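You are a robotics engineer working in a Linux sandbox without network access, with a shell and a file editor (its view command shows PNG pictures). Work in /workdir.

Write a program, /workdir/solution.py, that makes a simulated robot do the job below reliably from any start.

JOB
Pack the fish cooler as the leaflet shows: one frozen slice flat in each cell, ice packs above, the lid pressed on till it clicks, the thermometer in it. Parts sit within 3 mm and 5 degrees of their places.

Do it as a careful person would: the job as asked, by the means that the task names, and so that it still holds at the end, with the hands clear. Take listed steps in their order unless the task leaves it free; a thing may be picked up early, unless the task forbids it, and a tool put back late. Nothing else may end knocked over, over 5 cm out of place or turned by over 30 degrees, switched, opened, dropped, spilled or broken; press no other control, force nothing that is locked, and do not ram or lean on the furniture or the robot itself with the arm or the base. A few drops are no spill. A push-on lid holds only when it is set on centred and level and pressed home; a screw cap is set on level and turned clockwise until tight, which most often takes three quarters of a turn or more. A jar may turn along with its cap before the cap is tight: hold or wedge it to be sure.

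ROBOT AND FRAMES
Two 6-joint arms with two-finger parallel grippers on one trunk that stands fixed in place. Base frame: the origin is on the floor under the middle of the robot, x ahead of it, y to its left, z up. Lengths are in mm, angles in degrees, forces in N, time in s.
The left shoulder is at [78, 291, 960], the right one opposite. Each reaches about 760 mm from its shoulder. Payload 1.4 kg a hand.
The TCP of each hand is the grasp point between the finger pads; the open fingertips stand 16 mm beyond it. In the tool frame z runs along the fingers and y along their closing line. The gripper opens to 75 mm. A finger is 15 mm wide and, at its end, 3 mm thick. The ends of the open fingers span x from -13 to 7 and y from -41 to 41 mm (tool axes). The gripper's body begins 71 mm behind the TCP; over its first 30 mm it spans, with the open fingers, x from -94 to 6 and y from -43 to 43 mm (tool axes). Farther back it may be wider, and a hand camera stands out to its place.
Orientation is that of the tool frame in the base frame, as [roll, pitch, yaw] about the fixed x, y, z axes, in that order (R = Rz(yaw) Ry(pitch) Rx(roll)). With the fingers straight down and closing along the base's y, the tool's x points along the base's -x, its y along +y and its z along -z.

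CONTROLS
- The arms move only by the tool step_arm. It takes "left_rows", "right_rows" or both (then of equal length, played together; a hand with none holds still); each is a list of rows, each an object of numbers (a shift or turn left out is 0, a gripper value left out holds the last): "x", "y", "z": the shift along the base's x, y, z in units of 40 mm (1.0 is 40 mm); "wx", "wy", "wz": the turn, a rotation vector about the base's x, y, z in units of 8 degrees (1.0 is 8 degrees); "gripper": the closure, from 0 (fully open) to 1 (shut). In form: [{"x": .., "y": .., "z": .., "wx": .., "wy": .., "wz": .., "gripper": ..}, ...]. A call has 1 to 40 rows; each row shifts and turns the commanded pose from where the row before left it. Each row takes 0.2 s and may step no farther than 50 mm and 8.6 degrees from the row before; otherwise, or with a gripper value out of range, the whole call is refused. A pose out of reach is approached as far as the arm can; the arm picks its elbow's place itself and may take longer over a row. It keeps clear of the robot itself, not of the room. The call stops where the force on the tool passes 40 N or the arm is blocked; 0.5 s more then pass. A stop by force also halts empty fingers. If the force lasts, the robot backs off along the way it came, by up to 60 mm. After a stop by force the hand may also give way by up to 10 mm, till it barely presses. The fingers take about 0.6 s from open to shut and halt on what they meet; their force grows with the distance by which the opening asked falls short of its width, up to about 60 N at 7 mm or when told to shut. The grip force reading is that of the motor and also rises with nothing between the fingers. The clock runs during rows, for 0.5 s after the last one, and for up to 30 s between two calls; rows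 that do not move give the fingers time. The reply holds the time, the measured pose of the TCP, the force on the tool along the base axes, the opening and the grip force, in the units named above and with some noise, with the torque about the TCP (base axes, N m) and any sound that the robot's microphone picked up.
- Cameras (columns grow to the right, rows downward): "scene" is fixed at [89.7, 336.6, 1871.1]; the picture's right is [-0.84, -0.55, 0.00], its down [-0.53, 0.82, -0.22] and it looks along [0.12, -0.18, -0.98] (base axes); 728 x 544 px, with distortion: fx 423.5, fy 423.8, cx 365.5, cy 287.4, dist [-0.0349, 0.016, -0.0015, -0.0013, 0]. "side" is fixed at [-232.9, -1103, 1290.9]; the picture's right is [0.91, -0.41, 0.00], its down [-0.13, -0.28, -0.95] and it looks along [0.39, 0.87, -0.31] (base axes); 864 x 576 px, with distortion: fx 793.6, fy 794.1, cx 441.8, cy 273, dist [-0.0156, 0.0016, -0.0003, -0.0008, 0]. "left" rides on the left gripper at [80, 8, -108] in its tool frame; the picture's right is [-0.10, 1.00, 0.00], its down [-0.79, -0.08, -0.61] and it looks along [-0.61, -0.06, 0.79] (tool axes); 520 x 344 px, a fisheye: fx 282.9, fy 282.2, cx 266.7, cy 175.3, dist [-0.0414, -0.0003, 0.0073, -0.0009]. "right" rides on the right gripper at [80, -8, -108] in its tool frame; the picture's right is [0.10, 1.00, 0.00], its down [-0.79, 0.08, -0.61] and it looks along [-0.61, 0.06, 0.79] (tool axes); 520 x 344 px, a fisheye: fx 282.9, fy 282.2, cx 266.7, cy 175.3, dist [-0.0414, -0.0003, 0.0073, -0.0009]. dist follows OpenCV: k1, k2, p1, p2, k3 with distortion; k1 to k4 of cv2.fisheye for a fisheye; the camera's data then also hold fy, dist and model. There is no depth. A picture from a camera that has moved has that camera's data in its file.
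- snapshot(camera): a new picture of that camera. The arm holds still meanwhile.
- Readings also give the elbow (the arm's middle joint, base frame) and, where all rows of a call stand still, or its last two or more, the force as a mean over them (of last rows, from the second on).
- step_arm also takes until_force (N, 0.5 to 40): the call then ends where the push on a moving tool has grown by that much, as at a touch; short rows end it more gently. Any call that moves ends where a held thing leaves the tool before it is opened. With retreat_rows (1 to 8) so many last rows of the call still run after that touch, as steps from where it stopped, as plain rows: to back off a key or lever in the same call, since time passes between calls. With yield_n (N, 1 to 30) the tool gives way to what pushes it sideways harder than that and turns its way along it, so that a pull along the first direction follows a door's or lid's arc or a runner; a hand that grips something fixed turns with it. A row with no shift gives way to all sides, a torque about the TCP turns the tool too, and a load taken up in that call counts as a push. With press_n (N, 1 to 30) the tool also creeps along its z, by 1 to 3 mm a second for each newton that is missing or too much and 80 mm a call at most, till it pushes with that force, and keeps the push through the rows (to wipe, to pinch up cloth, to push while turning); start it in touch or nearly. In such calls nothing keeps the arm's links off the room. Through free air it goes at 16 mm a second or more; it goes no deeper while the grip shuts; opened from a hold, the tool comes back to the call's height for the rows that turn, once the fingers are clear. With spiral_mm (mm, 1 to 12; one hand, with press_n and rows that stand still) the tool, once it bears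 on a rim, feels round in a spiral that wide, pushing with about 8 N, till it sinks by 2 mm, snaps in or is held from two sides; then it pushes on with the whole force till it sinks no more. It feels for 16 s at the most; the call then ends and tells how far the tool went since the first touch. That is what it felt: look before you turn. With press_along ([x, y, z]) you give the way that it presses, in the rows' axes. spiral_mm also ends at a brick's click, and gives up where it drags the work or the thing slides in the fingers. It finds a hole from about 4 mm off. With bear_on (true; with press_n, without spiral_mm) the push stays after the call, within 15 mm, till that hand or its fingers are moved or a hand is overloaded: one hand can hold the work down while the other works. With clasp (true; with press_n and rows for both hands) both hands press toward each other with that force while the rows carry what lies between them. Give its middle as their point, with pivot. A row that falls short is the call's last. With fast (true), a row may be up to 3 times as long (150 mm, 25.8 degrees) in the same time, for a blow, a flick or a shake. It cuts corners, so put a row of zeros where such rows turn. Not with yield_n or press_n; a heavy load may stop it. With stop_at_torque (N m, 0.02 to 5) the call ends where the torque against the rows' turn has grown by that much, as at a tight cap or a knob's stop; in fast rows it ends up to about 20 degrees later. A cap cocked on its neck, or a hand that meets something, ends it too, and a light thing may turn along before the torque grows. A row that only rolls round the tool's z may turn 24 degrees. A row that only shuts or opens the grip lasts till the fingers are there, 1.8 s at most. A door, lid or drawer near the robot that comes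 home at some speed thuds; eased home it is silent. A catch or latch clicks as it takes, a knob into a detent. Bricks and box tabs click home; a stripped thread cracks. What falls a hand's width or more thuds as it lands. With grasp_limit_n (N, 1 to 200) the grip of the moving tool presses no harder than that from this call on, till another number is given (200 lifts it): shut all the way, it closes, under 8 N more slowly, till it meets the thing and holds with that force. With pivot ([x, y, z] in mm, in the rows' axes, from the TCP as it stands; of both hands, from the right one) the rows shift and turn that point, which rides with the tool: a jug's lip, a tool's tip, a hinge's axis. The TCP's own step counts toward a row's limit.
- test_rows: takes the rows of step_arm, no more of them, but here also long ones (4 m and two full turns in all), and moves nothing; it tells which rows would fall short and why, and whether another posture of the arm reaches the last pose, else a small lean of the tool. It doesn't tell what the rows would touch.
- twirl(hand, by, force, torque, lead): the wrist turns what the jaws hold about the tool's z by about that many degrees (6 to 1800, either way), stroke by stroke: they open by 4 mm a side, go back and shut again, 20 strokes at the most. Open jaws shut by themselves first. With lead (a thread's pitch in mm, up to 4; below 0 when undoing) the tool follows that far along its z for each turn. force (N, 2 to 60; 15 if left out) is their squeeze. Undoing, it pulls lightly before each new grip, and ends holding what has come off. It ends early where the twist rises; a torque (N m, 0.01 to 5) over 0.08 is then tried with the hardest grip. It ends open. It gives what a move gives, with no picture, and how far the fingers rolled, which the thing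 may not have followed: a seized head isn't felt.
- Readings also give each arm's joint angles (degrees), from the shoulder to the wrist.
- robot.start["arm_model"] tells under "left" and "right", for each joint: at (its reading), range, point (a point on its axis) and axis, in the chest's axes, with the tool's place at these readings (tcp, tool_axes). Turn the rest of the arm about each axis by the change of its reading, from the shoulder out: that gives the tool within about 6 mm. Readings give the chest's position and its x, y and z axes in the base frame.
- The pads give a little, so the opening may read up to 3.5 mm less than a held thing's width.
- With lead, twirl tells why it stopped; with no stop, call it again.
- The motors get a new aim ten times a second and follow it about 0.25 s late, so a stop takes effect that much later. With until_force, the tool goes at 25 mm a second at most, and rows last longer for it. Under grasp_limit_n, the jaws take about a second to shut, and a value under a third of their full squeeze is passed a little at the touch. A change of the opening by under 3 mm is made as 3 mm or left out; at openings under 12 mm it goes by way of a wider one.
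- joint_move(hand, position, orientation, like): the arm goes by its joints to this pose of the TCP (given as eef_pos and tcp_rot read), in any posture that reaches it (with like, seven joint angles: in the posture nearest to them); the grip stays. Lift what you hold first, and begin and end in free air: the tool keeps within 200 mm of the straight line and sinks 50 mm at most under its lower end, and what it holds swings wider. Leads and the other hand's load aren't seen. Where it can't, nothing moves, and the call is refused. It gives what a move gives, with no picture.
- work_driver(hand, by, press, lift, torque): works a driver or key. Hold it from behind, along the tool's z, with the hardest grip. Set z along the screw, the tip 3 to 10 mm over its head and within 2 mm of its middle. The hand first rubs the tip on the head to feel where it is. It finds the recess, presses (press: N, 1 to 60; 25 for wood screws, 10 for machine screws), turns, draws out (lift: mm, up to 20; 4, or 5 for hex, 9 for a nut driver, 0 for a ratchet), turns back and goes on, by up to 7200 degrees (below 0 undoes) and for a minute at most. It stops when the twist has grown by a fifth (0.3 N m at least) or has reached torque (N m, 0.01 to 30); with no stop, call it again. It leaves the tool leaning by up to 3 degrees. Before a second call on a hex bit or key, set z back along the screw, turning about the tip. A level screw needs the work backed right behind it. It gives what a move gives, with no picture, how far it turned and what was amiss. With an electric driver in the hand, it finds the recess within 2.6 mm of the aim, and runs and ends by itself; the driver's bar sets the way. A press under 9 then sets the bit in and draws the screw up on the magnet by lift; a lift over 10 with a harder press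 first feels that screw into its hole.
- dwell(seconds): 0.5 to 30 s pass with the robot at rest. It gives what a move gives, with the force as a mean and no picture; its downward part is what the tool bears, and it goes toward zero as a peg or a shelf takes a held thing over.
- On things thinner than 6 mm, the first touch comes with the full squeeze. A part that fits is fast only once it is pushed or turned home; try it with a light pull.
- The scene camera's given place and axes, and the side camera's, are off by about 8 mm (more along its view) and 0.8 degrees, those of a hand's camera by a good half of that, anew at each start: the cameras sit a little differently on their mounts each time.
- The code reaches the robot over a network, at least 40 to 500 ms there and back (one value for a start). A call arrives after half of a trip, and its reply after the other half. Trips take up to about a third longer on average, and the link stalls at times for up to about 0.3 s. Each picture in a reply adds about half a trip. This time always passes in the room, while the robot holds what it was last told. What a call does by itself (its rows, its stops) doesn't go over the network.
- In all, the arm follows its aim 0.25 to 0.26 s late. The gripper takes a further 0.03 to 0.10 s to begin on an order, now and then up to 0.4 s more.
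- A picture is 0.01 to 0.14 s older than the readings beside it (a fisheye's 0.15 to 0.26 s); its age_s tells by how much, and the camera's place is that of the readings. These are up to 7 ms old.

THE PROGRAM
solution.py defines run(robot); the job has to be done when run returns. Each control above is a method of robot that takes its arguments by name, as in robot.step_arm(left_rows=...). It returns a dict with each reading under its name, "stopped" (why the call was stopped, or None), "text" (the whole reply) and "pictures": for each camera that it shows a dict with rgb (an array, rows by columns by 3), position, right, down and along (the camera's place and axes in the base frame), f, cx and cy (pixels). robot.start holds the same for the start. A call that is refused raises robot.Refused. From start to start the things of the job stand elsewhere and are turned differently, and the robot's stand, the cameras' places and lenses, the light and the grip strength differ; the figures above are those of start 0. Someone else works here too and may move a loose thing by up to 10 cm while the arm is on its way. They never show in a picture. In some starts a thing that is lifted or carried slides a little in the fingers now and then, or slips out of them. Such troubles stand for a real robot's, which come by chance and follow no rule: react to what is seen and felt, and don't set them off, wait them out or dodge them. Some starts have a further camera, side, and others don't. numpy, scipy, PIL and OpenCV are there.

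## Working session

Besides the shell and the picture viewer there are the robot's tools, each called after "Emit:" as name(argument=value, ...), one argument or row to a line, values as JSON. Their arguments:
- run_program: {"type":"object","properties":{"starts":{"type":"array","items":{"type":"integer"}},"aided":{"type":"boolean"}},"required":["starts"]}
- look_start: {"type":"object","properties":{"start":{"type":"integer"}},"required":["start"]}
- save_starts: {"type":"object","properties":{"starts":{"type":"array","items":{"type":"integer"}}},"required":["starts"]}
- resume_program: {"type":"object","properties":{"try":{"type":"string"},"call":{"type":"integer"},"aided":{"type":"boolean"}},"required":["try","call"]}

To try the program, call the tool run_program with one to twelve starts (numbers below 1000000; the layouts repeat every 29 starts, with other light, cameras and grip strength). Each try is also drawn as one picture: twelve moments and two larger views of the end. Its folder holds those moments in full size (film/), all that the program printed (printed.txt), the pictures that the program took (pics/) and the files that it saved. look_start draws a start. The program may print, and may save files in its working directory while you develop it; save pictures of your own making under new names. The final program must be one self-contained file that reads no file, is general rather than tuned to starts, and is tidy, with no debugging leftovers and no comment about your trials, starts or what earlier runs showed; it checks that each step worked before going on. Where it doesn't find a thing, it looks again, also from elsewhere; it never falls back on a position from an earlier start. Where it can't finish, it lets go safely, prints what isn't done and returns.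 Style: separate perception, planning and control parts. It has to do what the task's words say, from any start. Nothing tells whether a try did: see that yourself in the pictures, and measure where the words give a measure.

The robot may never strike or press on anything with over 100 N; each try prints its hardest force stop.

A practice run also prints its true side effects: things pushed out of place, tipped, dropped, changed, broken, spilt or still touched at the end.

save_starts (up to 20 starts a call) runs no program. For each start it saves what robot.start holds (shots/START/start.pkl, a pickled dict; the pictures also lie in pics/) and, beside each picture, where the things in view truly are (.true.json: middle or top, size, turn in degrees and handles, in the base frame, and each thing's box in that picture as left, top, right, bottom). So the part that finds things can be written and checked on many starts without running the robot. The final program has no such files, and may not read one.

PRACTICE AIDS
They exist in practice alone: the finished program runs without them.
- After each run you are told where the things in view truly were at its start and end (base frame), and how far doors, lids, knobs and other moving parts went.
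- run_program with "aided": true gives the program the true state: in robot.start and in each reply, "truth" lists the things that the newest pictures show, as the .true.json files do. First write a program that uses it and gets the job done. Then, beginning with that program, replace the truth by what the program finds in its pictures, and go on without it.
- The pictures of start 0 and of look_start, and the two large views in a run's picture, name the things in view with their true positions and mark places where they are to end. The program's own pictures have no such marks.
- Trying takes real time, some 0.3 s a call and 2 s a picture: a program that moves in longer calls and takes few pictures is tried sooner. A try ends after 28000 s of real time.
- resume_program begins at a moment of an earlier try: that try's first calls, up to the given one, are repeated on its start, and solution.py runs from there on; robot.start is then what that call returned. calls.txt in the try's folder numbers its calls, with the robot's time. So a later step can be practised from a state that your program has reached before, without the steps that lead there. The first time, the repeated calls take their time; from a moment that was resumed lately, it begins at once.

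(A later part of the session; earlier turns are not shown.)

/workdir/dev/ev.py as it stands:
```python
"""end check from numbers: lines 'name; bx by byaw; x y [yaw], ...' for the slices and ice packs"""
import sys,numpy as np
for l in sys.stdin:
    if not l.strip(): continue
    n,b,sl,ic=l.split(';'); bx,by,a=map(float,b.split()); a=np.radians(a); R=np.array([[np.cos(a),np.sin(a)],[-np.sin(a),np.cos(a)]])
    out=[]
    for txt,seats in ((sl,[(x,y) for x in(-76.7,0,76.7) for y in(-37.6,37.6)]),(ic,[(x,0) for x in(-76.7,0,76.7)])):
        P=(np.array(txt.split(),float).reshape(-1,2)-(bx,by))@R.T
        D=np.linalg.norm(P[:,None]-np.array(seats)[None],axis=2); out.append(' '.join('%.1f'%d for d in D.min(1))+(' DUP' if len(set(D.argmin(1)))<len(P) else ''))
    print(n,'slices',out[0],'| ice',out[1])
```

Emit:
run_program(
  starts=[1123,1164,1168,1170,1172,1175,1176,1180,1181,1182,1184,1186],
)

```text
start 1123: the program ran to its end; ended at 1321 s after 1030 calls; force stops 0; side effects: none; picture: runs/052_start1123/film.png
truly, at the start (base frame, mm): blue cooler base middle [569.0, 308.0, 771.0], turned -94.0 degrees; long divider middle [471.0, 606.0, 756.0], turned -88.0 degrees; cross divider middle [429.0, 649.0, 765.0], turned -88.0 degrees; cross divider middle [389.0, 648.0, 765.0], turned -88.0 degrees; frozen fish slice middle [402.0, 79.0, 753.0], turned -84.0 degrees; frozen fish slice middle [398.0, -13.0, 753.0], turned -98.0 degrees; frozen fish slice middle [395.0, -105.0, 753.0], turned -89.0 degrees; frozen fish slice middle [484.0, 76.0, 753.0], turned -101.0 degrees; frozen fish slice middle [481.0, -16.0, 753.0], turned -87.0 degrees; frozen fish slice middle [479.0, -107.0, 753.0], turned 84.0 degrees; ice pack middle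 [615.0, 72.0, 754.0], turned -92.0 degrees; ice pack middle [611.0, -20.0, 754.0], turned -92.0 degrees; ice pack middle [608.0, -112.0, 754.0], turned -92.0 degrees; round thermometer middle [415.0, 514.0, 761.0], turned -88.0 degrees; white cooler lid middle [599.0, 612.0, 762.0], turned -88.0 degrees; left fish tray middle [531.0, 609.0, 752.0], turned -88.0 degrees
truly, at the end (base frame, mm): blue cooler base middle [545.0, 310.0, 771.0], turned -94.0 degrees; long divider middle [546.0, 310.0, 764.0], turned -94.0 degrees; cross divider middle [548.0, 349.0, 773.0], turned 176.0 degrees; cross divider middle [544.0, 271.0, 773.0], turned 176.0 degrees; frozen fish slice middle [508.0, 312.0, 761.0], turned -94.0 degrees; frozen fish slice middle [504.0, 236.0, 761.0], turned -94.0 degrees; frozen fish slice middle [579.0, 231.0, 761.0], turned -94.0 degrees; frozen fish slice middle [513.0, 389.0, 761.0], turned -94.0 degrees; frozen fish slice middle [583.0, 307.0, 761.0], turned -94.0 degrees; frozen fish slice middle [589.0, 383.0, 761.0], turned 86.0 degrees; ice pack middle [540.0, 233.0, 786.0], turned -94.0 degrees; ice pack middle [546.0, 310.0, 786.0], turned -94.0 degrees; ice pack middle [551.0, 386.0, 786.0], turned -94.0 degrees; round thermometer middle [545.0, 310.0, 813.0], turned -95.0 degrees; white cooler lid middle [545.0, 310.0, 816.0], turned -94.0 degrees; left fish tray middle [530.0, 609.0, 752.0], turned -88.0 degrees
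Setback: the left hand was stopped (stopped in row 9 (left hand): the held thing left the tool; the commanded pose is now the measured one).
The cooler is packed.

start 1164: the program ran to its end; ended at 1328 s after 1027 calls; force stops 0; side effects: none; picture: runs/052_start1164/film.png
truly, at the start (base frame, mm): blue cooler base middle [441.0, 169.0, 771.0], turned -82.0 degrees; long divider middle [311.0, 492.0, 756.0], turned -90.0 degrees; cross divider middle [271.0, 537.0, 765.0], turned -90.0 degrees; cross divider middle [231.0, 537.0, 765.0], turned -90.0 degrees; frozen fish slice middle [246.0, -47.0, 753.0], turned -81.0 degrees; frozen fish slice middle [248.0, -139.0, 753.0], turned -95.0 degrees; frozen fish slice middle [250.0, -231.0, 753.0], turned -86.0 degrees; frozen fish slice middle [329.0, -45.0, 753.0], turned -98.0 degrees; frozen fish slice middle [331.0, -137.0, 753.0], turned -84.0 degrees; frozen fish slice middle [334.0, -229.0, 753.0], turned 87.0 degrees; ice pack middle [460.0, -42.0, 754.0], turned -89.0 degrees; ice pack middle [462.0, -134.0, 754.0], turned -89.0 degrees; ice pack middle [464.0, -226.0, 754.0], turned -89.0 degrees; round thermometer middle [252.0, 402.0, 761.0], turned -90.0 degrees; white cooler lid middle [439.0, 493.0, 762.0], turned -90.0 degrees; left fish tray middle [371.0, 492.0, 752.0], turned -90.0 degrees
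truly, at the end (base frame, mm): blue cooler base middle [443.0, 167.0, 771.0], turned -82.0 degrees; long divider middle [443.0, 167.0, 764.0], turned 98.0 degrees; cross divider middle [439.0, 205.0, 773.0], turned -172.0 degrees; cross divider middle [449.0, 128.0, 773.0], turned -172.0 degrees; frozen fish slice middle [405.0, 163.0, 761.0], turned -82.0 degrees; frozen fish slice middle [396.0, 237.0, 761.0], turned -82.0 degrees; frozen fish slice middle [469.0, 248.0, 761.0], turned -82.0 degrees; frozen fish slice middle [490.0, 97.0, 761.0], turned -83.0 degrees; frozen fish slice middle [481.0, 173.0, 761.0], turned -82.0 degrees; frozen fish slice middle [416.0, 86.0, 761.0], turned 98.0 degrees; ice pack middle [444.0, 167.0, 786.0], turned -82.0 degrees; ice pack middle [453.0, 92.0, 786.0], turned -82.0 degrees; ice pack middle [434.0, 243.0, 786.0], turned -82.0 degrees; round thermometer middle [443.0, 166.0, 813.0], turned -83.0 degrees; white cooler lid middle [443.0, 167.0, 816.0], turned -82.0 degrees; left fish tray middle [372.0, 492.0, 752.0], turned -90.0 degrees
Setback: the slice does not lie as expected.
Setback: the slice does not lie as expected.
The cooler is packed.

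start 1168: the program ran to its end; ended at 1709 s after 1092 calls; force stops 0; side effects: none; picture: runs/052_start1168/film.png
truly, at the start (base frame, mm): blue cooler base middle [476.0, 219.0, 771.0], turned -81.0 degrees; long divider middle [366.0, 534.0, 756.0], turned -88.0 degrees; cross divider middle [324.0, 578.0, 765.0], turned -88.0 degrees; cross divider middle [284.0, 576.0, 765.0], turned -88.0 degrees; frozen fish slice middle [295.0, 12.0, 753.0], turned -83.0 degrees; frozen fish slice middle [293.0, -80.0, 753.0], turned -97.0 degrees; frozen fish slice middle [287.0, -189.0, 753.0], turned 31.0 degrees; frozen fish slice middle [378.0, 11.0, 753.0], turned -100.0 degrees; frozen fish slice middle [377.0, -81.0, 753.0], turned -86.0 degrees; frozen fish slice middle [374.0, -157.0, 753.0], turned -90.0 degrees; ice pack middle [508.0, 9.0, 754.0], turned -91.0 degrees; ice pack middle [507.0, -83.0, 754.0], turned -91.0 degrees; ice pack middle [506.0, -175.0, 754.0], turned -91.0 degrees; round thermometer middle [309.0, 442.0, 761.0], turned -88.0 degrees; white cooler lid middle [494.0, 539.0, 762.0], turned -88.0 degrees; left fish tray middle [426.0, 536.0, 752.0], turned -88.0 degrees
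truly, at the end (base frame, mm): blue cooler base middle [478.0, 219.0, 771.0], turned -81.0 degrees; long divider middle [478.0, 219.0, 764.0], turned 99.0 degrees; cross divider middle [484.0, 181.0, 773.0], turned -171.0 degrees; cross divider middle [473.0, 257.0, 773.0], turned -171.0 degrees; frozen fish slice middle [440.0, 214.0, 761.0], turned -81.0 degrees; frozen fish slice middle [430.0, 289.0, 761.0], turned -81.0 degrees; frozen fish slice middle [515.0, 225.0, 761.0], turned 98.0 degrees; frozen fish slice middle [451.0, 139.0, 761.0], turned -82.0 degrees; frozen fish slice middle [527.0, 151.0, 761.0], turned -81.0 degrees; frozen fish slice middle [503.0, 301.0, 761.0], turned -81.0 degrees; ice pack middle [490.0, 145.0, 786.0], turned -81.0 degrees; ice pack middle [476.0, 220.0, 786.0], turned -81.0 degrees; ice pack middle [467.0, 295.0, 786.0], turned -81.0 degrees; round thermometer middle [477.0, 220.0, 813.0], turned -81.0 degrees; white cooler lid middle [478.0, 219.0, 816.0], turned -81.0 degrees; left fish tray middle [425.0, 536.0, 752.0], turned -88.0 degrees
The cooler is packed.

start 1170: the program ran to its end; ended at 1110 s after 770 calls; force stops 0; side effects: none; picture: runs/052_start1170/film.png
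truly, at the start (base frame, mm): blue cooler base middle [415.0, 180.0, 771.0], turned -90.0 degrees; long divider middle [325.0, 478.0, 756.0], turned -91.0 degrees; cross divider middle [286.0, 524.0, 765.0], turned -91.0 degrees; cross divider middle [246.0, 525.0, 765.0], turned -91.0 degrees; frozen fish slice middle [250.0, -20.0, 753.0], turned -81.0 degrees; frozen fish slice middle [252.0, -112.0, 753.0], turned -95.0 degrees; frozen fish slice middle [253.0, -204.0, 753.0], turned -86.0 degrees; frozen fish slice middle [333.0, -19.0, 753.0], turned -98.0 degrees; frozen fish slice middle [335.0, -111.0, 753.0], turned -84.0 degrees; frozen fish slice middle [337.0, -203.0, 753.0], turned 87.0 degrees; ice pack middle [464.0, -17.0, 754.0], turned -89.0 degrees; ice pack middle [465.0, -109.0, 754.0], turned -89.0 degrees; ice pack middle [466.0, -201.0, 754.0], turned -89.0 degrees; round thermometer middle [264.0, 389.0, 761.0], turned -91.0 degrees; white cooler lid middle [453.0, 477.0, 762.0], turned -91.0 degrees; right fish tray middle [378.0, -110.0, 745.0], turned -89.0 degrees
truly, at the end (base frame, mm): blue cooler base middle [415.0, 181.0, 771.0], turned -90.0 degrees; long divider middle [416.0, 181.0, 764.0], turned 90.0 degrees; cross divider middle [416.0, 220.0, 773.0], turned 180.0 degrees; cross divider middle [416.0, 142.0, 773.0], turned 180.0 degrees; frozen fish slice middle [379.0, 182.0, 761.0], turned -90.0 degrees; frozen fish slice middle [379.0, 258.0, 761.0], turned -90.0 degrees; frozen fish slice middle [453.0, 105.0, 761.0], turned -91.0 degrees; frozen fish slice middle [454.0, 181.0, 761.0], turned -90.0 degrees; frozen fish slice middle [453.0, 257.0, 761.0], turned -91.0 degrees; frozen fish slice middle [378.0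, 105.0, 761.0], turned 89.0 degrees; ice pack middle [417.0, 182.0, 786.0], turned -90.0 degrees; ice pack middle [417.0, 258.0, 786.0], turned -90.0 degrees; ice pack middle [414.0, 104.0, 786.0], turned -90.0 degrees; round thermometer middle [415.0, 181.0, 813.0], turned -90.0 degrees; white cooler lid middle [415.0, 181.0, 816.0], turned -90.0 degrees; left fish tray middle [384.0, 477.0, 752.0], turned -91.0 degrees
The cooler is packed.

start 1172: the program ran to its end; ended at 1566 s after 996 calls; force stops 0; side effects: none; picture: runs/052_start1172/film.png
truly, at the start (base frame, mm): blue cooler base middle [456.0, 223.0, 771.0], turned -87.0 degrees; long divider middle [361.0, 537.0, 756.0], turned -91.0 degrees; cross divider middle [322.0, 583.0, 765.0], turned -91.0 degrees; cross divider middle [282.0, 584.0, 765.0], turned -91.0 degrees; frozen fish slice middle [314.0, 4.0, 753.0], turned -83.0 degrees; frozen fish slice middle [312.0, -88.0, 753.0], turned -97.0 degrees; frozen fish slice middle [311.0, -180.0, 753.0], turned -88.0 degrees; frozen fish slice middle [397.0, 2.0, 753.0], turned -100.0 degrees; frozen fish slice middle [395.0, -90.0, 753.0], turned -86.0 degrees; frozen fish slice middle [410.0, -197.0, 753.0], turned 177.0 degrees; ice pack middle [528.0, 0.0, 754.0], turned -91.0 degrees; ice pack middle [526.0, -92.0, 754.0], turned -91.0 degrees; ice pack middle [524.0, -184.0, 754.0], turned -91.0 degrees; round thermometer middle [299.0, 449.0, 761.0], turned -91.0 degrees; white cooler lid middle [489.0, 535.0, 762.0], turned -91.0 degrees; right fish tray middle [439.0, -91.0, 745.0], turned -91.0 degrees
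truly, at the end (base frame, mm): blue cooler base middle [458.0, 219.0, 771.0], turned -87.0 degrees; long divider middle [458.0, 220.0, 764.0], turned -87.0 degrees; cross divider middle [456.0, 258.0, 773.0], turned -177.0 degrees; cross divider middle [460.0, 180.0, 773.0], turned -177.0 degrees; frozen fish slice middle [500.0, 146.0, 761.0], turned -88.0 degrees; frozen fish slice middle [423.0, 140.0, 761.0], turned -88.0 degrees; frozen fish slice middle [492.0, 297.0, 761.0], turned -87.0 degrees; frozen fish slice middle [496.0, 222.0, 761.0], turned -87.0 degrees; frozen fish slice middle [420.0, 217.0, 761.0], turned -87.0 degrees; frozen fish slice middle [416.0, 292.0, 761.0], turned -86.0 degrees; ice pack middle [461.0, 143.0, 786.0], turned -87.0 degrees; ice pack middle [459.0, 218.0, 786.0], turned -87.0 degrees; ice pack middle [455.0, 296.0, 786.0], turned -87.0 degrees; round thermometer middle [457.0, 220.0, 813.0], turned -87.0 degrees; white cooler lid middle [458.0, 219.0, 816.0], turned -87.0 degrees; left fish tray middle [421.0, 536.0, 752.0], turned -91.0 degrees
Setback: the long divider is held up above its place.
The cooler is packed.

start 1175: the program ran to its end; ended at 1546 s after 964 calls; force stops 0; side effects: none; picture: runs/052_start1175/film.png
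truly, at the start (base frame, mm): blue cooler base middle [407.0, 136.0, 771.0], turned -87.0 degrees; long divider middle [327.0, 437.0, 756.0], turned -92.0 degrees; cross divider middle [288.0, 483.0, 765.0], turned -92.0 degrees; cross divider middle [248.0, 484.0, 765.0], turned -92.0 degrees; frozen fish slice middle [266.0, -78.0, 753.0], turned -82.0 degrees; frozen fish slice middle [266.0, -170.0, 753.0], turned -96.0 degrees; frozen fish slice middle [266.0, -262.0, 753.0], turned -87.0 degrees; frozen fish slice middle [349.0, -78.0, 753.0], turned -99.0 degrees; frozen fish slice middle [349.0, -170.0, 753.0], turned -85.0 degrees; frozen fish slice middle [349.0, -262.0, 753.0], turned 86.0 degrees; ice pack middle [479.0, -78.0, 754.0], turned -90.0 degrees; ice pack middle [479.0, -170.0, 754.0], turned -90.0 degrees; ice pack middle [479.0, -262.0, 754.0], turned -90.0 degrees; round thermometer middle [264.0, 349.0, 761.0], turned -92.0 degrees; white cooler lid middle [455.0, 433.0, 762.0], turned -92.0 degrees; right fish tray middle [392.0, -170.0, 745.0], turned -90.0 degrees
truly, at the end (base frame, mm): blue cooler base middle [408.0, 136.0, 771.0], turned -88.0 degrees; long divider middle [407.0, 136.0, 764.0], turned 92.0 degrees; cross divider middle [406.0, 174.0, 773.0], turned -178.0 degrees; cross divider middle [408.0, 98.0, 773.0], turned -178.0 degrees; frozen fish slice middle [367.0, 211.0, 761.0], turned -87.0 degrees; frozen fish slice middle [442.0, 213.0, 761.0], turned -87.0 degrees; frozen fish slice middle [375.0, 58.0, 761.0], turned -87.0 degrees; frozen fish slice middle [446.0, 138.0, 761.0], turned -87.0 degrees; frozen fish slice middle [448.0, 61.0, 761.0], turned -87.0 degrees; frozen fish slice middle [371.0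, 134.0, 761.0], turned 93.0 degrees; ice pack middle [404.0, 212.0, 786.0], turned -87.0 degrees; ice pack middle [408.0, 136.0, 786.0], turned -87.0 degrees; ice pack middle [411.0, 60.0, 786.0], turned -87.0 degrees; round thermometer middle [408.0, 136.0, 813.0], turned -88.0 degrees; white cooler lid middle [408.0, 136.0, 816.0], turned -88.0 degrees; left fish tray middle [386.0, 435.0, 752.0], turned -92.0 degrees
Setback: the right hand was stopped (stopped in row 4 (right hand): the held thing left the tool; the commanded pose is now the measured one).
Setback: the ice pack is not under the hand.
Setback: the ice pack does not lie as expected.
The cooler is packed.

start 1176: the program ran to its end; ended at 1549 s after 1121 calls; force stops 0; side effects: none; picture: runs/052_start1176/film.png
truly, at the start (base frame, mm): blue cooler base middle [455.0, 325.0, 771.0], turned -173.0 degrees; long divider middle [363.0, 599.0, 756.0], turned -92.0 degrees; cross divider middle [324.0, 645.0, 765.0], turned -92.0 degrees; cross divider middle [284.0, 646.0, 765.0], turned -92.0 degrees; frozen fish slice middle [294.0, 73.0, 753.0], turned -80.0 degrees; frozen fish slice middle [297.0, -19.0, 753.0], turned -94.0 degrees; frozen fish slice middle [301.0, -111.0, 753.0], turned -85.0 degrees; frozen fish slice middle [377.0, 76.0, 753.0], turned -97.0 degrees; frozen fish slice middle [380.0, -16.0, 753.0], turned -83.0 degrees; frozen fish slice middle [379.0, -128.0, 753.0], turned 91.0 degrees; ice pack middle [507.0, 82.0, 754.0], turned -88.0 degrees; ice pack middle [511.0, -10.0, 754.0], turned -88.0 degrees; ice pack middle [514.0, -102.0, 754.0], turned -88.0 degrees; round thermometer middle [301.0, 510.0, 761.0], turned -92.0 degrees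; white cooler lid middle [491.0, 595.0, 762.0], turned -92.0 degrees; left fish tray middle [423.0, 597.0, 752.0], turned -92.0 degrees
truly, at the end (base frame, mm): blue cooler base middle [453.0, 325.0, 771.0], turned -173.0 degrees; long divider middle [453.0, 325.0, 764.0], turned -173.0 degrees; cross divider middle [415.0, 321.0, 773.0], turned -83.0 degrees; cross divider middle [492.0, 329.0, 773.0], turned -83.0 degrees; frozen fish slice middle [458.0, 289.0, 761.0], turned 7.0 degrees; frozen fish slice middle [449.0, 363.0, 761.0], turned -173.0 degrees; frozen fish slice middle [526.0, 372.0, 761.0], turned 7.0 degrees; frozen fish slice middle [381.0, 278.0, 761.0], turned -173.0 degrees; frozen fish slice middle [372.0, 353.0, 761.0], turned 7.0 degrees; frozen fish slice middle [534.0, 297.0, 761.0], turned 7.0 degrees; ice pack middle [376.0, 315.0, 786.0], turned -173.0 degrees; ice pack middle [452.0, 323.0, 786.0], turned -173.0 degrees; ice pack middle [528.0, 333.0, 786.0], turned -173.0 degrees; round thermometer middle [452.0, 324.0, 813.0], turned -173.0 degrees; white cooler lid middle [453.0, 325.0, 816.0], turned -173.0 degrees; left fish tray middle [423.0, 597.0, 752.0], turned -92.0 degrees
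Setback: the slice does not lie as expected.
The cooler is packed.

start 1180: the program ran to its end; ended at 1946 s after 1188 calls; force stops 0; side effects: none; picture: runs/052_start1180/film.png
truly, at the start (base frame, mm): blue cooler base middle [442.0, 167.0, 771.0], turned -90.0 degrees; long divider middle [312.0, 507.0, 756.0], turned -90.0 degrees; cross divider middle [272.0, 552.0, 765.0], turned -90.0 degrees; cross divider middle [232.0, 552.0, 765.0], turned -90.0 degrees; frozen fish slice middle [250.0, -54.0, 753.0], turned -81.0 degrees; frozen fish slice middle [252.0, -145.0, 753.0], turned -95.0 degrees; frozen fish slice middle [260.0, -211.0, 753.0], turned -90.0 degrees; frozen fish slice middle [333.0, -52.0, 753.0], turned -98.0 degrees; frozen fish slice middle [335.0, -144.0, 753.0], turned -84.0 degrees; frozen fish slice middle [337.0, -235.0, 753.0], turned 87.0 degrees; ice pack middle [463.0, -49.0, 754.0], turned -89.0 degrees; ice pack middle [465.0, -141.0, 754.0], turned -89.0 degrees; ice pack middle [467.0, -233.0, 754.0], turned -89.0 degrees; round thermometer middle [253.0, 417.0, 761.0], turned -90.0 degrees; white cooler lid middle [440.0, 508.0, 762.0], turned -90.0 degrees; right fish tray middle [378.0, -143.0, 745.0], turned -89.0 degrees
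truly, at the end (base frame, mm): blue cooler base middle [442.0, 167.0, 771.0], turned -90.0 degrees; long divider middle [442.0, 167.0, 764.0], turned 89.0 degrees; cross divider middle [442.0, 129.0, 773.0], turned 180.0 degrees; cross divider middle [443.0, 206.0, 773.0], turned 180.0 degrees; frozen fish slice middle [405.0, 168.0, 761.0], turned -90.0 degrees; frozen fish slice middle [404.0, 244.0, 761.0], turned -90.0 degrees; frozen fish slice middle [480.0, 242.0, 761.0], turned -91.0 degrees; frozen fish slice middle [481.0, 91.0, 761.0], turned -91.0 degrees; frozen fish slice middle [481.0, 167.0, 761.0], turned -90.0 degrees; frozen fish slice middle [406.0, 90.0, 761.0], turned 90.0 degrees; ice pack middle [443.0, 166.0, 786.0], turned -90.0 degrees; ice pack middle [441.0, 90.0, 786.0], turned -90.0 degrees; ice pack middle [444.0, 243.0, 786.0], turned -90.0 degrees; round thermometer middle [441.0, 167.0, 814.0], turned -90.0 degrees; white cooler lid middle [442.0, 167.0, 817.0], turned -91.0 degrees; left fish tray middle [371.0, 508.0, 752.0], turned -90.0 degrees
Setback: the left hand was stopped (stopped in row 8 (left hand): the held thing left the tool; the commanded pose is now the measured one).
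The cooler is packed.

start 1181: the program ran to its end; ended at 1774 s after 1127 calls; force stops 0; side effects: none; picture: runs/052_start1181/film.png
truly, at the start (base frame, mm): blue cooler base middle [569.0, 308.0, 771.0], turned -94.0 degrees; long divider middle [471.0, 606.0, 756.0], turned -88.0 degrees; cross divider middle [429.0, 649.0, 765.0], turned -88.0 degrees; cross divider middle [389.0, 648.0, 765.0], turned -88.0 degrees; frozen fish slice middle [402.0, 79.0, 753.0], turned -84.0 degrees; frozen fish slice middle [398.0, -13.0, 753.0], turned -98.0 degrees; frozen fish slice middle [395.0, -105.0, 753.0], turned -89.0 degrees; frozen fish slice middle [484.0, 76.0, 753.0], turned -101.0 degrees; frozen fish slice middle [481.0, -16.0, 753.0], turned -87.0 degrees; frozen fish slice middle [479.0, -107.0, 753.0], turned 84.0 degrees; ice pack middle [615.0, 72.0, 754.0], turned -92.0 degrees; ice pack middle [611.0, -20.0, 754.0], turned -92.0 degrees; ice pack middle [608.0, -112.0, 754.0], turned -92.0 degrees; round thermometer middle [415.0, 514.0, 761.0], turned -88.0 degrees; white cooler lid middle [599.0, 612.0, 762.0], turned -88.0 degrees; right fish tray middle [524.0, -17.0, 745.0], turned -92.0 degrees
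truly, at the end (base frame, mm): blue cooler base middle [538.0, 309.0, 771.0], turned -94.0 degrees; long divider middle [538.0, 309.0, 764.0], turned -94.0 degrees; cross divider middle [541.0, 348.0, 773.0], turned 176.0 degrees; cross divider middle [536.0, 271.0, 773.0], turned 176.0 degrees; frozen fish slice middle [501.0, 311.0, 761.0], turned -94.0 degrees; frozen fish slice middle [495.0, 235.0, 761.0], turned -94.0 degrees; frozen fish slice middle [576.0, 306.0, 761.0], turned -94.0 degrees; frozen fish slice middle [505.0, 388.0, 761.0], turned -94.0 degrees; frozen fish slice middle [571.0, 230.0, 761.0], turned -93.0 degrees; frozen fish slice middle [582.0, 383.0, 761.0], turned 86.0 degrees; ice pack middle [533.0, 233.0, 786.0], turned -94.0 degrees; ice pack middle [539.0, 309.0, 786.0], turned -94.0 degrees; ice pack middle [544.0, 386.0, 786.0], turned -94.0 degrees; round thermometer middle [538.0, 309.0, 814.0], turned -93.0 degrees; white cooler lid middle [538.0, 308.0, 817.0], turned -94.0 degrees; left fish tray middle [527.0, 609.0, 752.0], turned -87.0 degrees
The cooler is packed.

start 1182: the program ran to its end; ended at 1509 s after 1127 calls; force stops 0; side effects: none; picture: runs/052_start1182/film.png
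truly, at the start (base frame, mm): blue cooler base middle [518.0, 205.0, 771.0], turned -88.0 degrees; long divider middle [419.0, 527.0, 756.0], turned -87.0 degrees; cross divider middle [376.0, 569.0, 765.0], turned -87.0 degrees; cross divider middle [336.0, 567.0, 765.0], turned -87.0 degrees; frozen fish slice middle [347.0, -2.0, 753.0], turned -83.0 degrees; frozen fish slice middle [345.0, -94.0, 753.0], turned -97.0 degrees; frozen fish slice middle [343.0, -186.0, 753.0], turned -88.0 degrees; frozen fish slice middle [430.0, -4.0, 753.0], turned -100.0 degrees; frozen fish slice middle [428.0, -96.0, 753.0], turned -86.0 degrees; frozen fish slice middle [426.0, -198.0, 753.0], turned 142.0 degrees; ice pack middle [560.0, -7.0, 754.0], turned -91.0 degrees; ice pack middle [558.0, -99.0, 754.0], turned -91.0 degrees; ice pack middle [556.0, -191.0, 754.0], turned -91.0 degrees; round thermometer middle [364.0, 434.0, 761.0], turned -87.0 degrees; white cooler lid middle [547.0, 534.0, 762.0], turned -87.0 degrees; left fish tray middle [479.0, 530.0, 752.0], turned -87.0 degrees
truly, at the end (base frame, mm): blue cooler base middle [516.0, 204.0, 771.0], turned -87.0 degrees; long divider middle [516.0, 204.0, 764.0], turned -87.0 degrees; cross divider middle [514.0, 243.0, 773.0], turned -177.0 degrees; cross divider middle [519.0, 166.0, 773.0], turned -177.0 degrees; frozen fish slice middle [483.0, 126.0, 761.0], turned -87.0 degrees; frozen fish slice middle [479.0, 203.0, 761.0], turned -87.0 degrees; frozen fish slice middle [554.0, 207.0, 761.0], turned -87.0 degrees; frozen fish slice middle [550.0, 282.0, 761.0], turned -87.0 degrees; frozen fish slice middle [557.0, 129.0, 761.0], turned -86.0 degrees; frozen fish slice middle [474.0, 279.0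, 761.0], turned -87.0 degrees; ice pack middle [519.0, 127.0, 786.0], turned -88.0 degrees; ice pack middle [517.0, 204.0, 786.0], turned -87.0 degrees; ice pack middle [511.0, 281.0, 786.0], turned -87.0 degrees; round thermometer middle [516.0, 205.0, 814.0], turned -88.0 degrees; white cooler lid middle [517.0, 204.0, 817.0], turned -87.0 degrees; left fish tray middle [477.0, 530.0, 752.0], turned -87.0 degrees
Setback: the right hand was stopped (stopped in row 6 (right hand): the held thing left the tool; the commanded pose is now the measured one).
Setback: the ice pack does not lie as expected.
The cooler is packed.

start 1184: the program ran to its end; ended at 2196 s after 1405 calls; force stops 0; side effects: none; picture: runs/052_start1184/film.png
truly, at the start (base frame, mm): blue cooler base middle [523.0, 185.0, 771.0], turned -5.0 degrees; long divider middle [417.0, 470.0, 756.0], turned -90.0 degrees; cross divider middle [377.0, 514.0, 765.0], turned -90.0 degrees; cross divider middle [337.0, 514.0, 765.0], turned -90.0 degrees; frozen fish slice middle [352.0, -1.0, 753.0], turned -82.0 degrees; frozen fish slice middle [352.0, -93.0, 753.0], turned -96.0 degrees; frozen fish slice middle [357.0, -170.0, 753.0], turned -176.0 degrees; frozen fish slice middle [434.0, 0.0, 753.0], turned -99.0 degrees; frozen fish slice middle [435.0, -93.0, 753.0], turned -85.0 degrees; frozen fish slice middle [436.0, -184.0, 753.0], turned 86.0 degrees; ice pack middle [565.0, 1.0, 754.0], turned -90.0 degrees; ice pack middle [565.0, -91.0, 754.0], turned -90.0 degrees; ice pack middle [566.0, -183.0, 754.0], turned -90.0 degrees; round thermometer middle [357.0, 379.0, 761.0], turned -90.0 degrees; white cooler lid middle [545.0, 470.0, 762.0],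 turned -90.0 degrees; left fish tray middle [477.0, 470.0, 752.0], turned -90.0 degrees
truly, at the end (base frame, mm): blue cooler base middle [448.0, 181.0, 771.0], turned -5.0 degrees; long divider middle [448.0, 182.0, 764.0], turned 175.0 degrees; cross divider middle [409.0, 185.0, 773.0], turned -95.0 degrees; cross divider middle [486.0, 178.0, 773.0], turned -95.0 degrees; frozen fish slice middle [452.0, 220.0, 761.0], turned -6.0 degrees; frozen fish slice middle [375.0, 228.0, 761.0], turned 174.0 degrees; frozen fish slice middle [520.0, 136.0, 761.0], turned 177.0 degrees; frozen fish slice middle [444.0, 143.0, 761.0], turned 174.0 degrees; frozen fish slice middle [527.0, 211.0, 761.0], turned 175.0 degrees; frozen fish slice middle [369.0, 152.0, 761.0], turned 174.0 degrees; ice pack middle [450.0, 181.0, 786.0], turned 175.0 degrees; ice pack middle [525.0, 173.0, 786.0], turned 175.0 degrees; ice pack middle [374.0, 188.0, 786.0], turned -6.0 degrees; round thermometer middle [449.0, 182.0, 813.0], turned 174.0 degrees; white cooler lid middle [448.0, 181.0, 816.0], turned 174.0 degrees; left fish tray middle [477.0, 470.0, 752.0], turned -90.0 degrees
Setback: the slice does not lie as expected.
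Setback: the ice pack catches on the rim.
The cooler is packed.

start 1186: the program ran to its end; ended at 1888 s after 1315 calls; force stops 0; side effects: none; picture: runs/052_start1186/film.png
truly, at the start (base frame, mm): blue cooler base middle [576.0, 71.0, 771.0], turned -88.0 degrees; long divider middle [471.0, 376.0, 756.0], turned -86.0 degrees; cross divider middle [428.0, 418.0, 765.0], turned -86.0 degrees; cross divider middle [388.0, 416.0, 765.0], turned -86.0 degrees; frozen fish slice middle [406.0, -130.0, 753.0], turned -84.0 degrees; frozen fish slice middle [403.0, -222.0, 753.0], turned -98.0 degrees; frozen fish slice middle [399.0, -314.0, 753.0], turned -89.0 degrees; frozen fish slice middle [489.0, -133.0, 753.0], turned -101.0 degrees; frozen fish slice middle [486.0, -225.0, 753.0], turned -87.0 degrees; frozen fish slice middle [483.0, -316.0, 753.0], turned 84.0 degrees; ice pack middle [619.0, -137.0, 754.0], turned -92.0 degrees; ice pack middle [616.0, -229.0, 754.0], turned -92.0 degrees; ice pack middle [613.0, -321.0, 754.0], turned -92.0 degrees; round thermometer middle [417.0, 282.0, 761.0], turned -86.0 degrees; white cooler lid middle [599.0, 384.0, 762.0], turned -86.0 degrees; right fish tray middle [529.0, -226.0, 745.0], turned -92.0 degrees
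truly, at the end (base frame, mm): blue cooler base middle [479.0, 75.0, 771.0], turned -88.0 degrees; long divider middle [478.0, 75.0, 764.0], turned -88.0 degrees; cross divider middle [478.0, 114.0, 773.0], turned -178.0 degrees; cross divider middle [479.0, 37.0, 773.0], turned -178.0 degrees; frozen fish slice middle [519.0, -1.0, 761.0], turned -87.0 degrees; frozen fish slice middle [514.0, 151.0, 761.0], turned -88.0 degrees; frozen fish slice middle [444.0, -2.0, 761.0], turned -88.0 degrees; frozen fish slice middle [516.0, 75.0, 761.0], turned 90.0 degrees; frozen fish slice middle [442.0, 73.0, 761.0], turned -87.0 degrees; frozen fish slice middle [439.0, 149.0, 761.0], turned 91.0 degrees; ice pack middle [481.0, -2.0, 786.0], turned -88.0 degrees; ice pack middle [476.0, 152.0, 786.0], turned -88.0 degrees; ice pack middle [478.0, 75.0, 786.0], turned -88.0 degrees; round thermometer middle [479.0, 75.0, 813.0], turned -89.0 degrees; white cooler lid middle [479.0, 75.0, 816.0], turned -89.0 degrees; left fish tray middle [530.0, 379.0, 752.0], turned -86.0 degrees
The cooler is packed.
```

```bash
cd /workdir; cmp solution.py /tmp/main_052.py && echo same; cd dev; python3 ev.py <<EOF
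1123; 545 310 -94; 508 312 504 236 579 231 513 389 583 307 589 383; 540 233 546 310 551 386
1164; 443 167 -82; 405 163 396 237 469 248 490 97 481 173 416 86; 444 167 453 92 434 243
1168; 478 219 -81; 440 214 430 289 515 225 451 139 527 151 503 301; 490 145 476 220 467 295
1170; 415 181 -90; 379 182 379 258 453 105 454 181 453 257 378 105; 417 182 417 258 414 104
1172; 458 219 -87; 500 146 423 140 492 297 496 222 420 217 416 292; 461 143 459 218 455 296
1175; 408 136 -87.5; 367 211 442 213 375 58 446 138 448 61 371 134; 404 212 408 136 411 60
1176; 453 325 -173; 458 289 449 363 526 372 381 278 372 353 534 297; 376 315 452 323 528 333
1180; 442 167 -90; 405 168 404 244 480 242 481 91 481 167 406 90; 443 166 441 90 444 243
1181; 538 309 -94; 501 311 495 235 576 306 505 388 571 230 582 383; 533 233 539 309 544 386
1182; 516 204 -87; 483 126 479 203 554 207 550 282 557 129 474 279; 519 127 517 204 511 281
1184; 448 181 -5.4; 452 220 375 228 520 136 444 143 527 211 369 152; 450 181 525 173 374 188
1186; 479 75 -88; 519 -1 514 151 444 -2 516 75 442 73 439 149; 481 -2 476 152 478 75
EOF
ls /workdir/runs | tail -14
```

```text
same
1123 slices 0.8 1.9 1.8 0.2 0.6 1.4 | ice 0.6 1.0 0.8
1164 slices 1.5 1.2 0.6 1.2 1.1 0.5 | ice 1.0 1.2 1.7
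1168 slices 1.2 1.1 0.2 2.5 1.9 0.4 | ice 1.8 2.2 1.0
1170 slices 1.9 1.6 0.8 1.4 0.8 0.9 | ice 2.2 2.0 1.0
1172 slices 1.7 1.5 0.7 1.1 0.5 1.7 | ice 1.2 1.4 1.1
1175 slices 0.1 1.3 1.2 0.6 0.9 0.7 | ice 0.9 0.0 0.7
1176 slices 1.4 0.9 1.5 0.6 0.3 0.3 | ice 1.1 2.2 1.8
1180 slices 1.2 0.5 1.7 1.6 1.4 1.6 | ice 1.4 1.0 2.1
1181 slices 0.8 0.2 0.6 0.9 0.9 1.1 | ice 0.6 1.0 0.8
1182 slices 0.8 1.1 1.1 0.7 0.7 0.6 | ice 1.1 1.0 1.1
1184 slices 1.6 2.4 0.9 0.7 0.9 1.5 | ice 2.0 1.0 2.4
1186 slices 0.7 2.0 1.0 1.4 0.9 1.4 | ice 0.8 0.5 1.0
051_start1127
051_start1129
052_start1123
052_start1164
052_start1168
052_start1170
052_start1172
052_start1175
052_start1176
052_start1180
052_start1181
052_start1182
052_start1184
052_start1186
```

```bash
cd /workdir; cat dev/ev.py; for d in runs/052_*; do echo == $d; cat $d/printed.txt; done
```

```text
"""end check from numbers: lines 'name; bx by byaw; x y [yaw], ...' for the slices and ice packs"""
import sys,numpy as np
for l in sys.stdin:
    if not l.strip(): continue
    n,b,sl,ic=l.split(';'); bx,by,a=map(float,b.split()); a=np.radians(a); R=np.array([[np.cos(a),np.sin(a)],[-np.sin(a),np.cos(a)]])
    out=[]
    for txt,seats in ((sl,[(x,y) for x in(-76.7,0,76.7) for y in(-37.6,37.6)]),(ic,[(x,0) for x in(-76.7,0,76.7)])):
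        P=(np.array(txt.split(),float).reshape(-1,2)-(bx,by))@R.T
        D=np.linalg.norm(P[:,None]-np.array(seats)[None],axis=2); out.append(' '.join('%.1f'%d for d in D.min(1))+(' DUP' if len(set(D.argmin(1)))<len(P) else ''))
    print(n,'slices',out[0],'| ice',out[1])
== runs/052_start1123
Setback: the left hand was stopped (stopped in row 9 (left hand): the held thing left the tool; the commanded pose is now the measured one).
The cooler is packed.
== runs/052_start1164
Setback: the slice does not lie as expected.
Setback: the slice does not lie as expected.
The cooler is packed.
== runs/052_start1168
The cooler is packed.
== runs/052_start1170
The cooler is packed.
== runs/052_start1172
Setback: the long divider is held up above its place.
The cooler is packed.
== runs/052_start1175
Setback: the right hand was stopped (stopped in row 4 (right hand): the held thing left the tool; the commanded pose is now the measured one).
Setback: the ice pack is not under the hand.
Setback: the ice pack does not lie as expected.
The cooler is packed.
== runs/052_start1176
Setback: the slice does not lie as expected.
The cooler is packed.
== runs/052_start1180
Setback: the left hand was stopped (stopped in row 8 (left hand): the held thing left the tool; the commanded pose is now the measured one).
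The cooler is packed.
== runs/052_start1181
The cooler is packed.
== runs/052_start1182
Setback: the right hand was stopped (stopped in row 6 (right hand): the held thing left the tool; the commanded pose is now the measured one).
Setback: the ice pack does not lie as expected.
The cooler is packed.
== runs/052_start1184
Setback: the slice does not lie as expected.
Setback: the ice pack catches on the rim.
The cooler is packed.
== runs/052_start1186
The cooler is packed.
```

```bash
cd /workdir; ls runs/052_start1184; ls runs/052_start1184/film | head -20; python3 -c "import ast;ast.parse(open('solution.py').read());print('ok')"; wc solution.py; grep -n "open(\|truth\|pickle\|imwrite" solution.py | head
```

```text
calls.txt
film
film.png
pics
printed.txt
solution.py
00_0s.png
01_54s.png
02_119s.png
03_214s.png
04_335s.png
05_513s.png
06_749s.png
07_924s.png
08_1137s.png
09_1475s.png
10_1813s.png
11_2196s.png
ok
 1991 11962 95612 solution.py
```

View /workdir/runs/052_start1184/film.png

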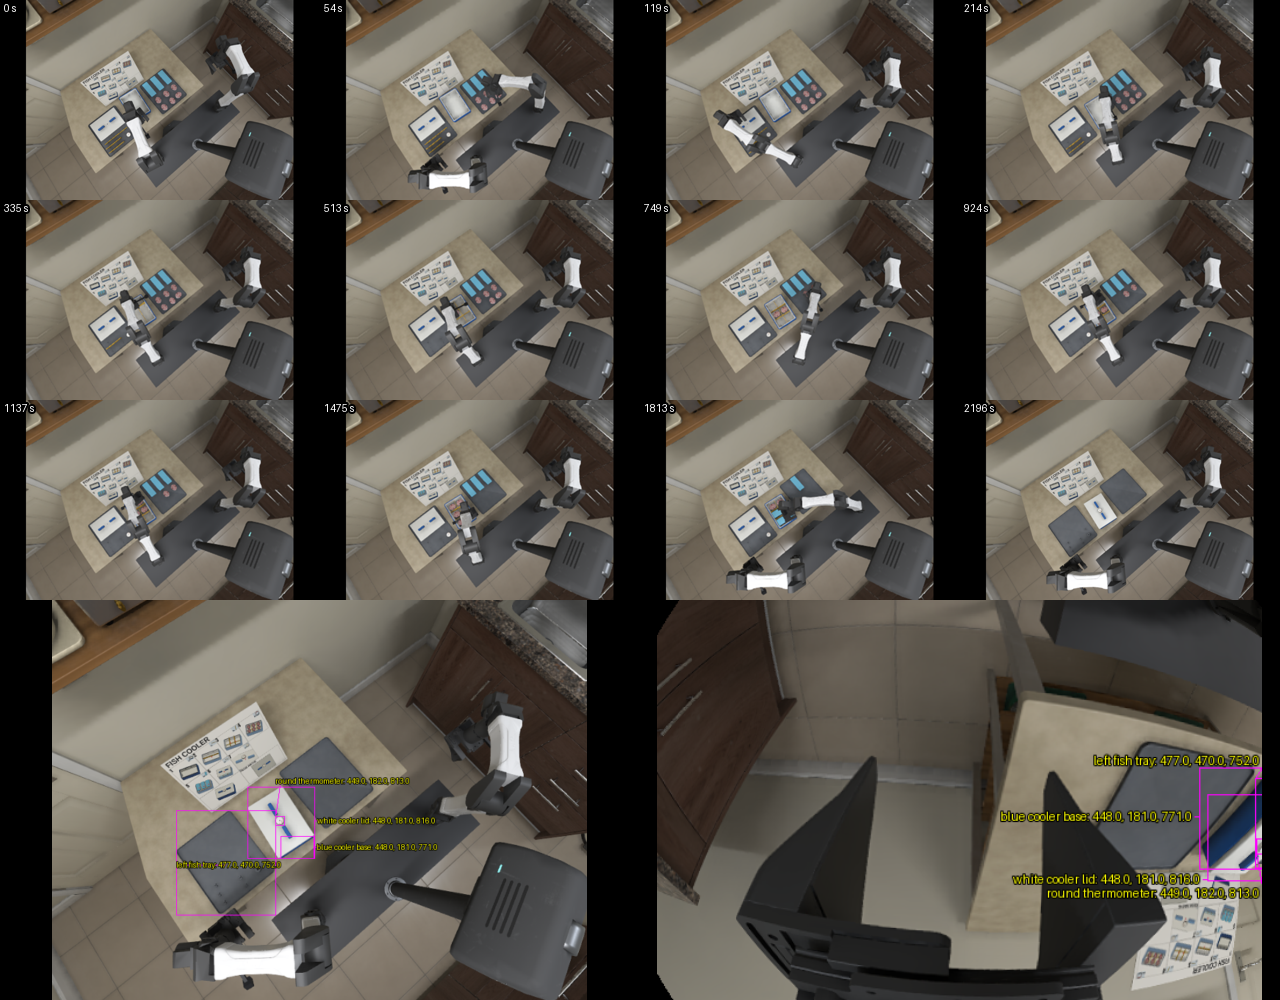

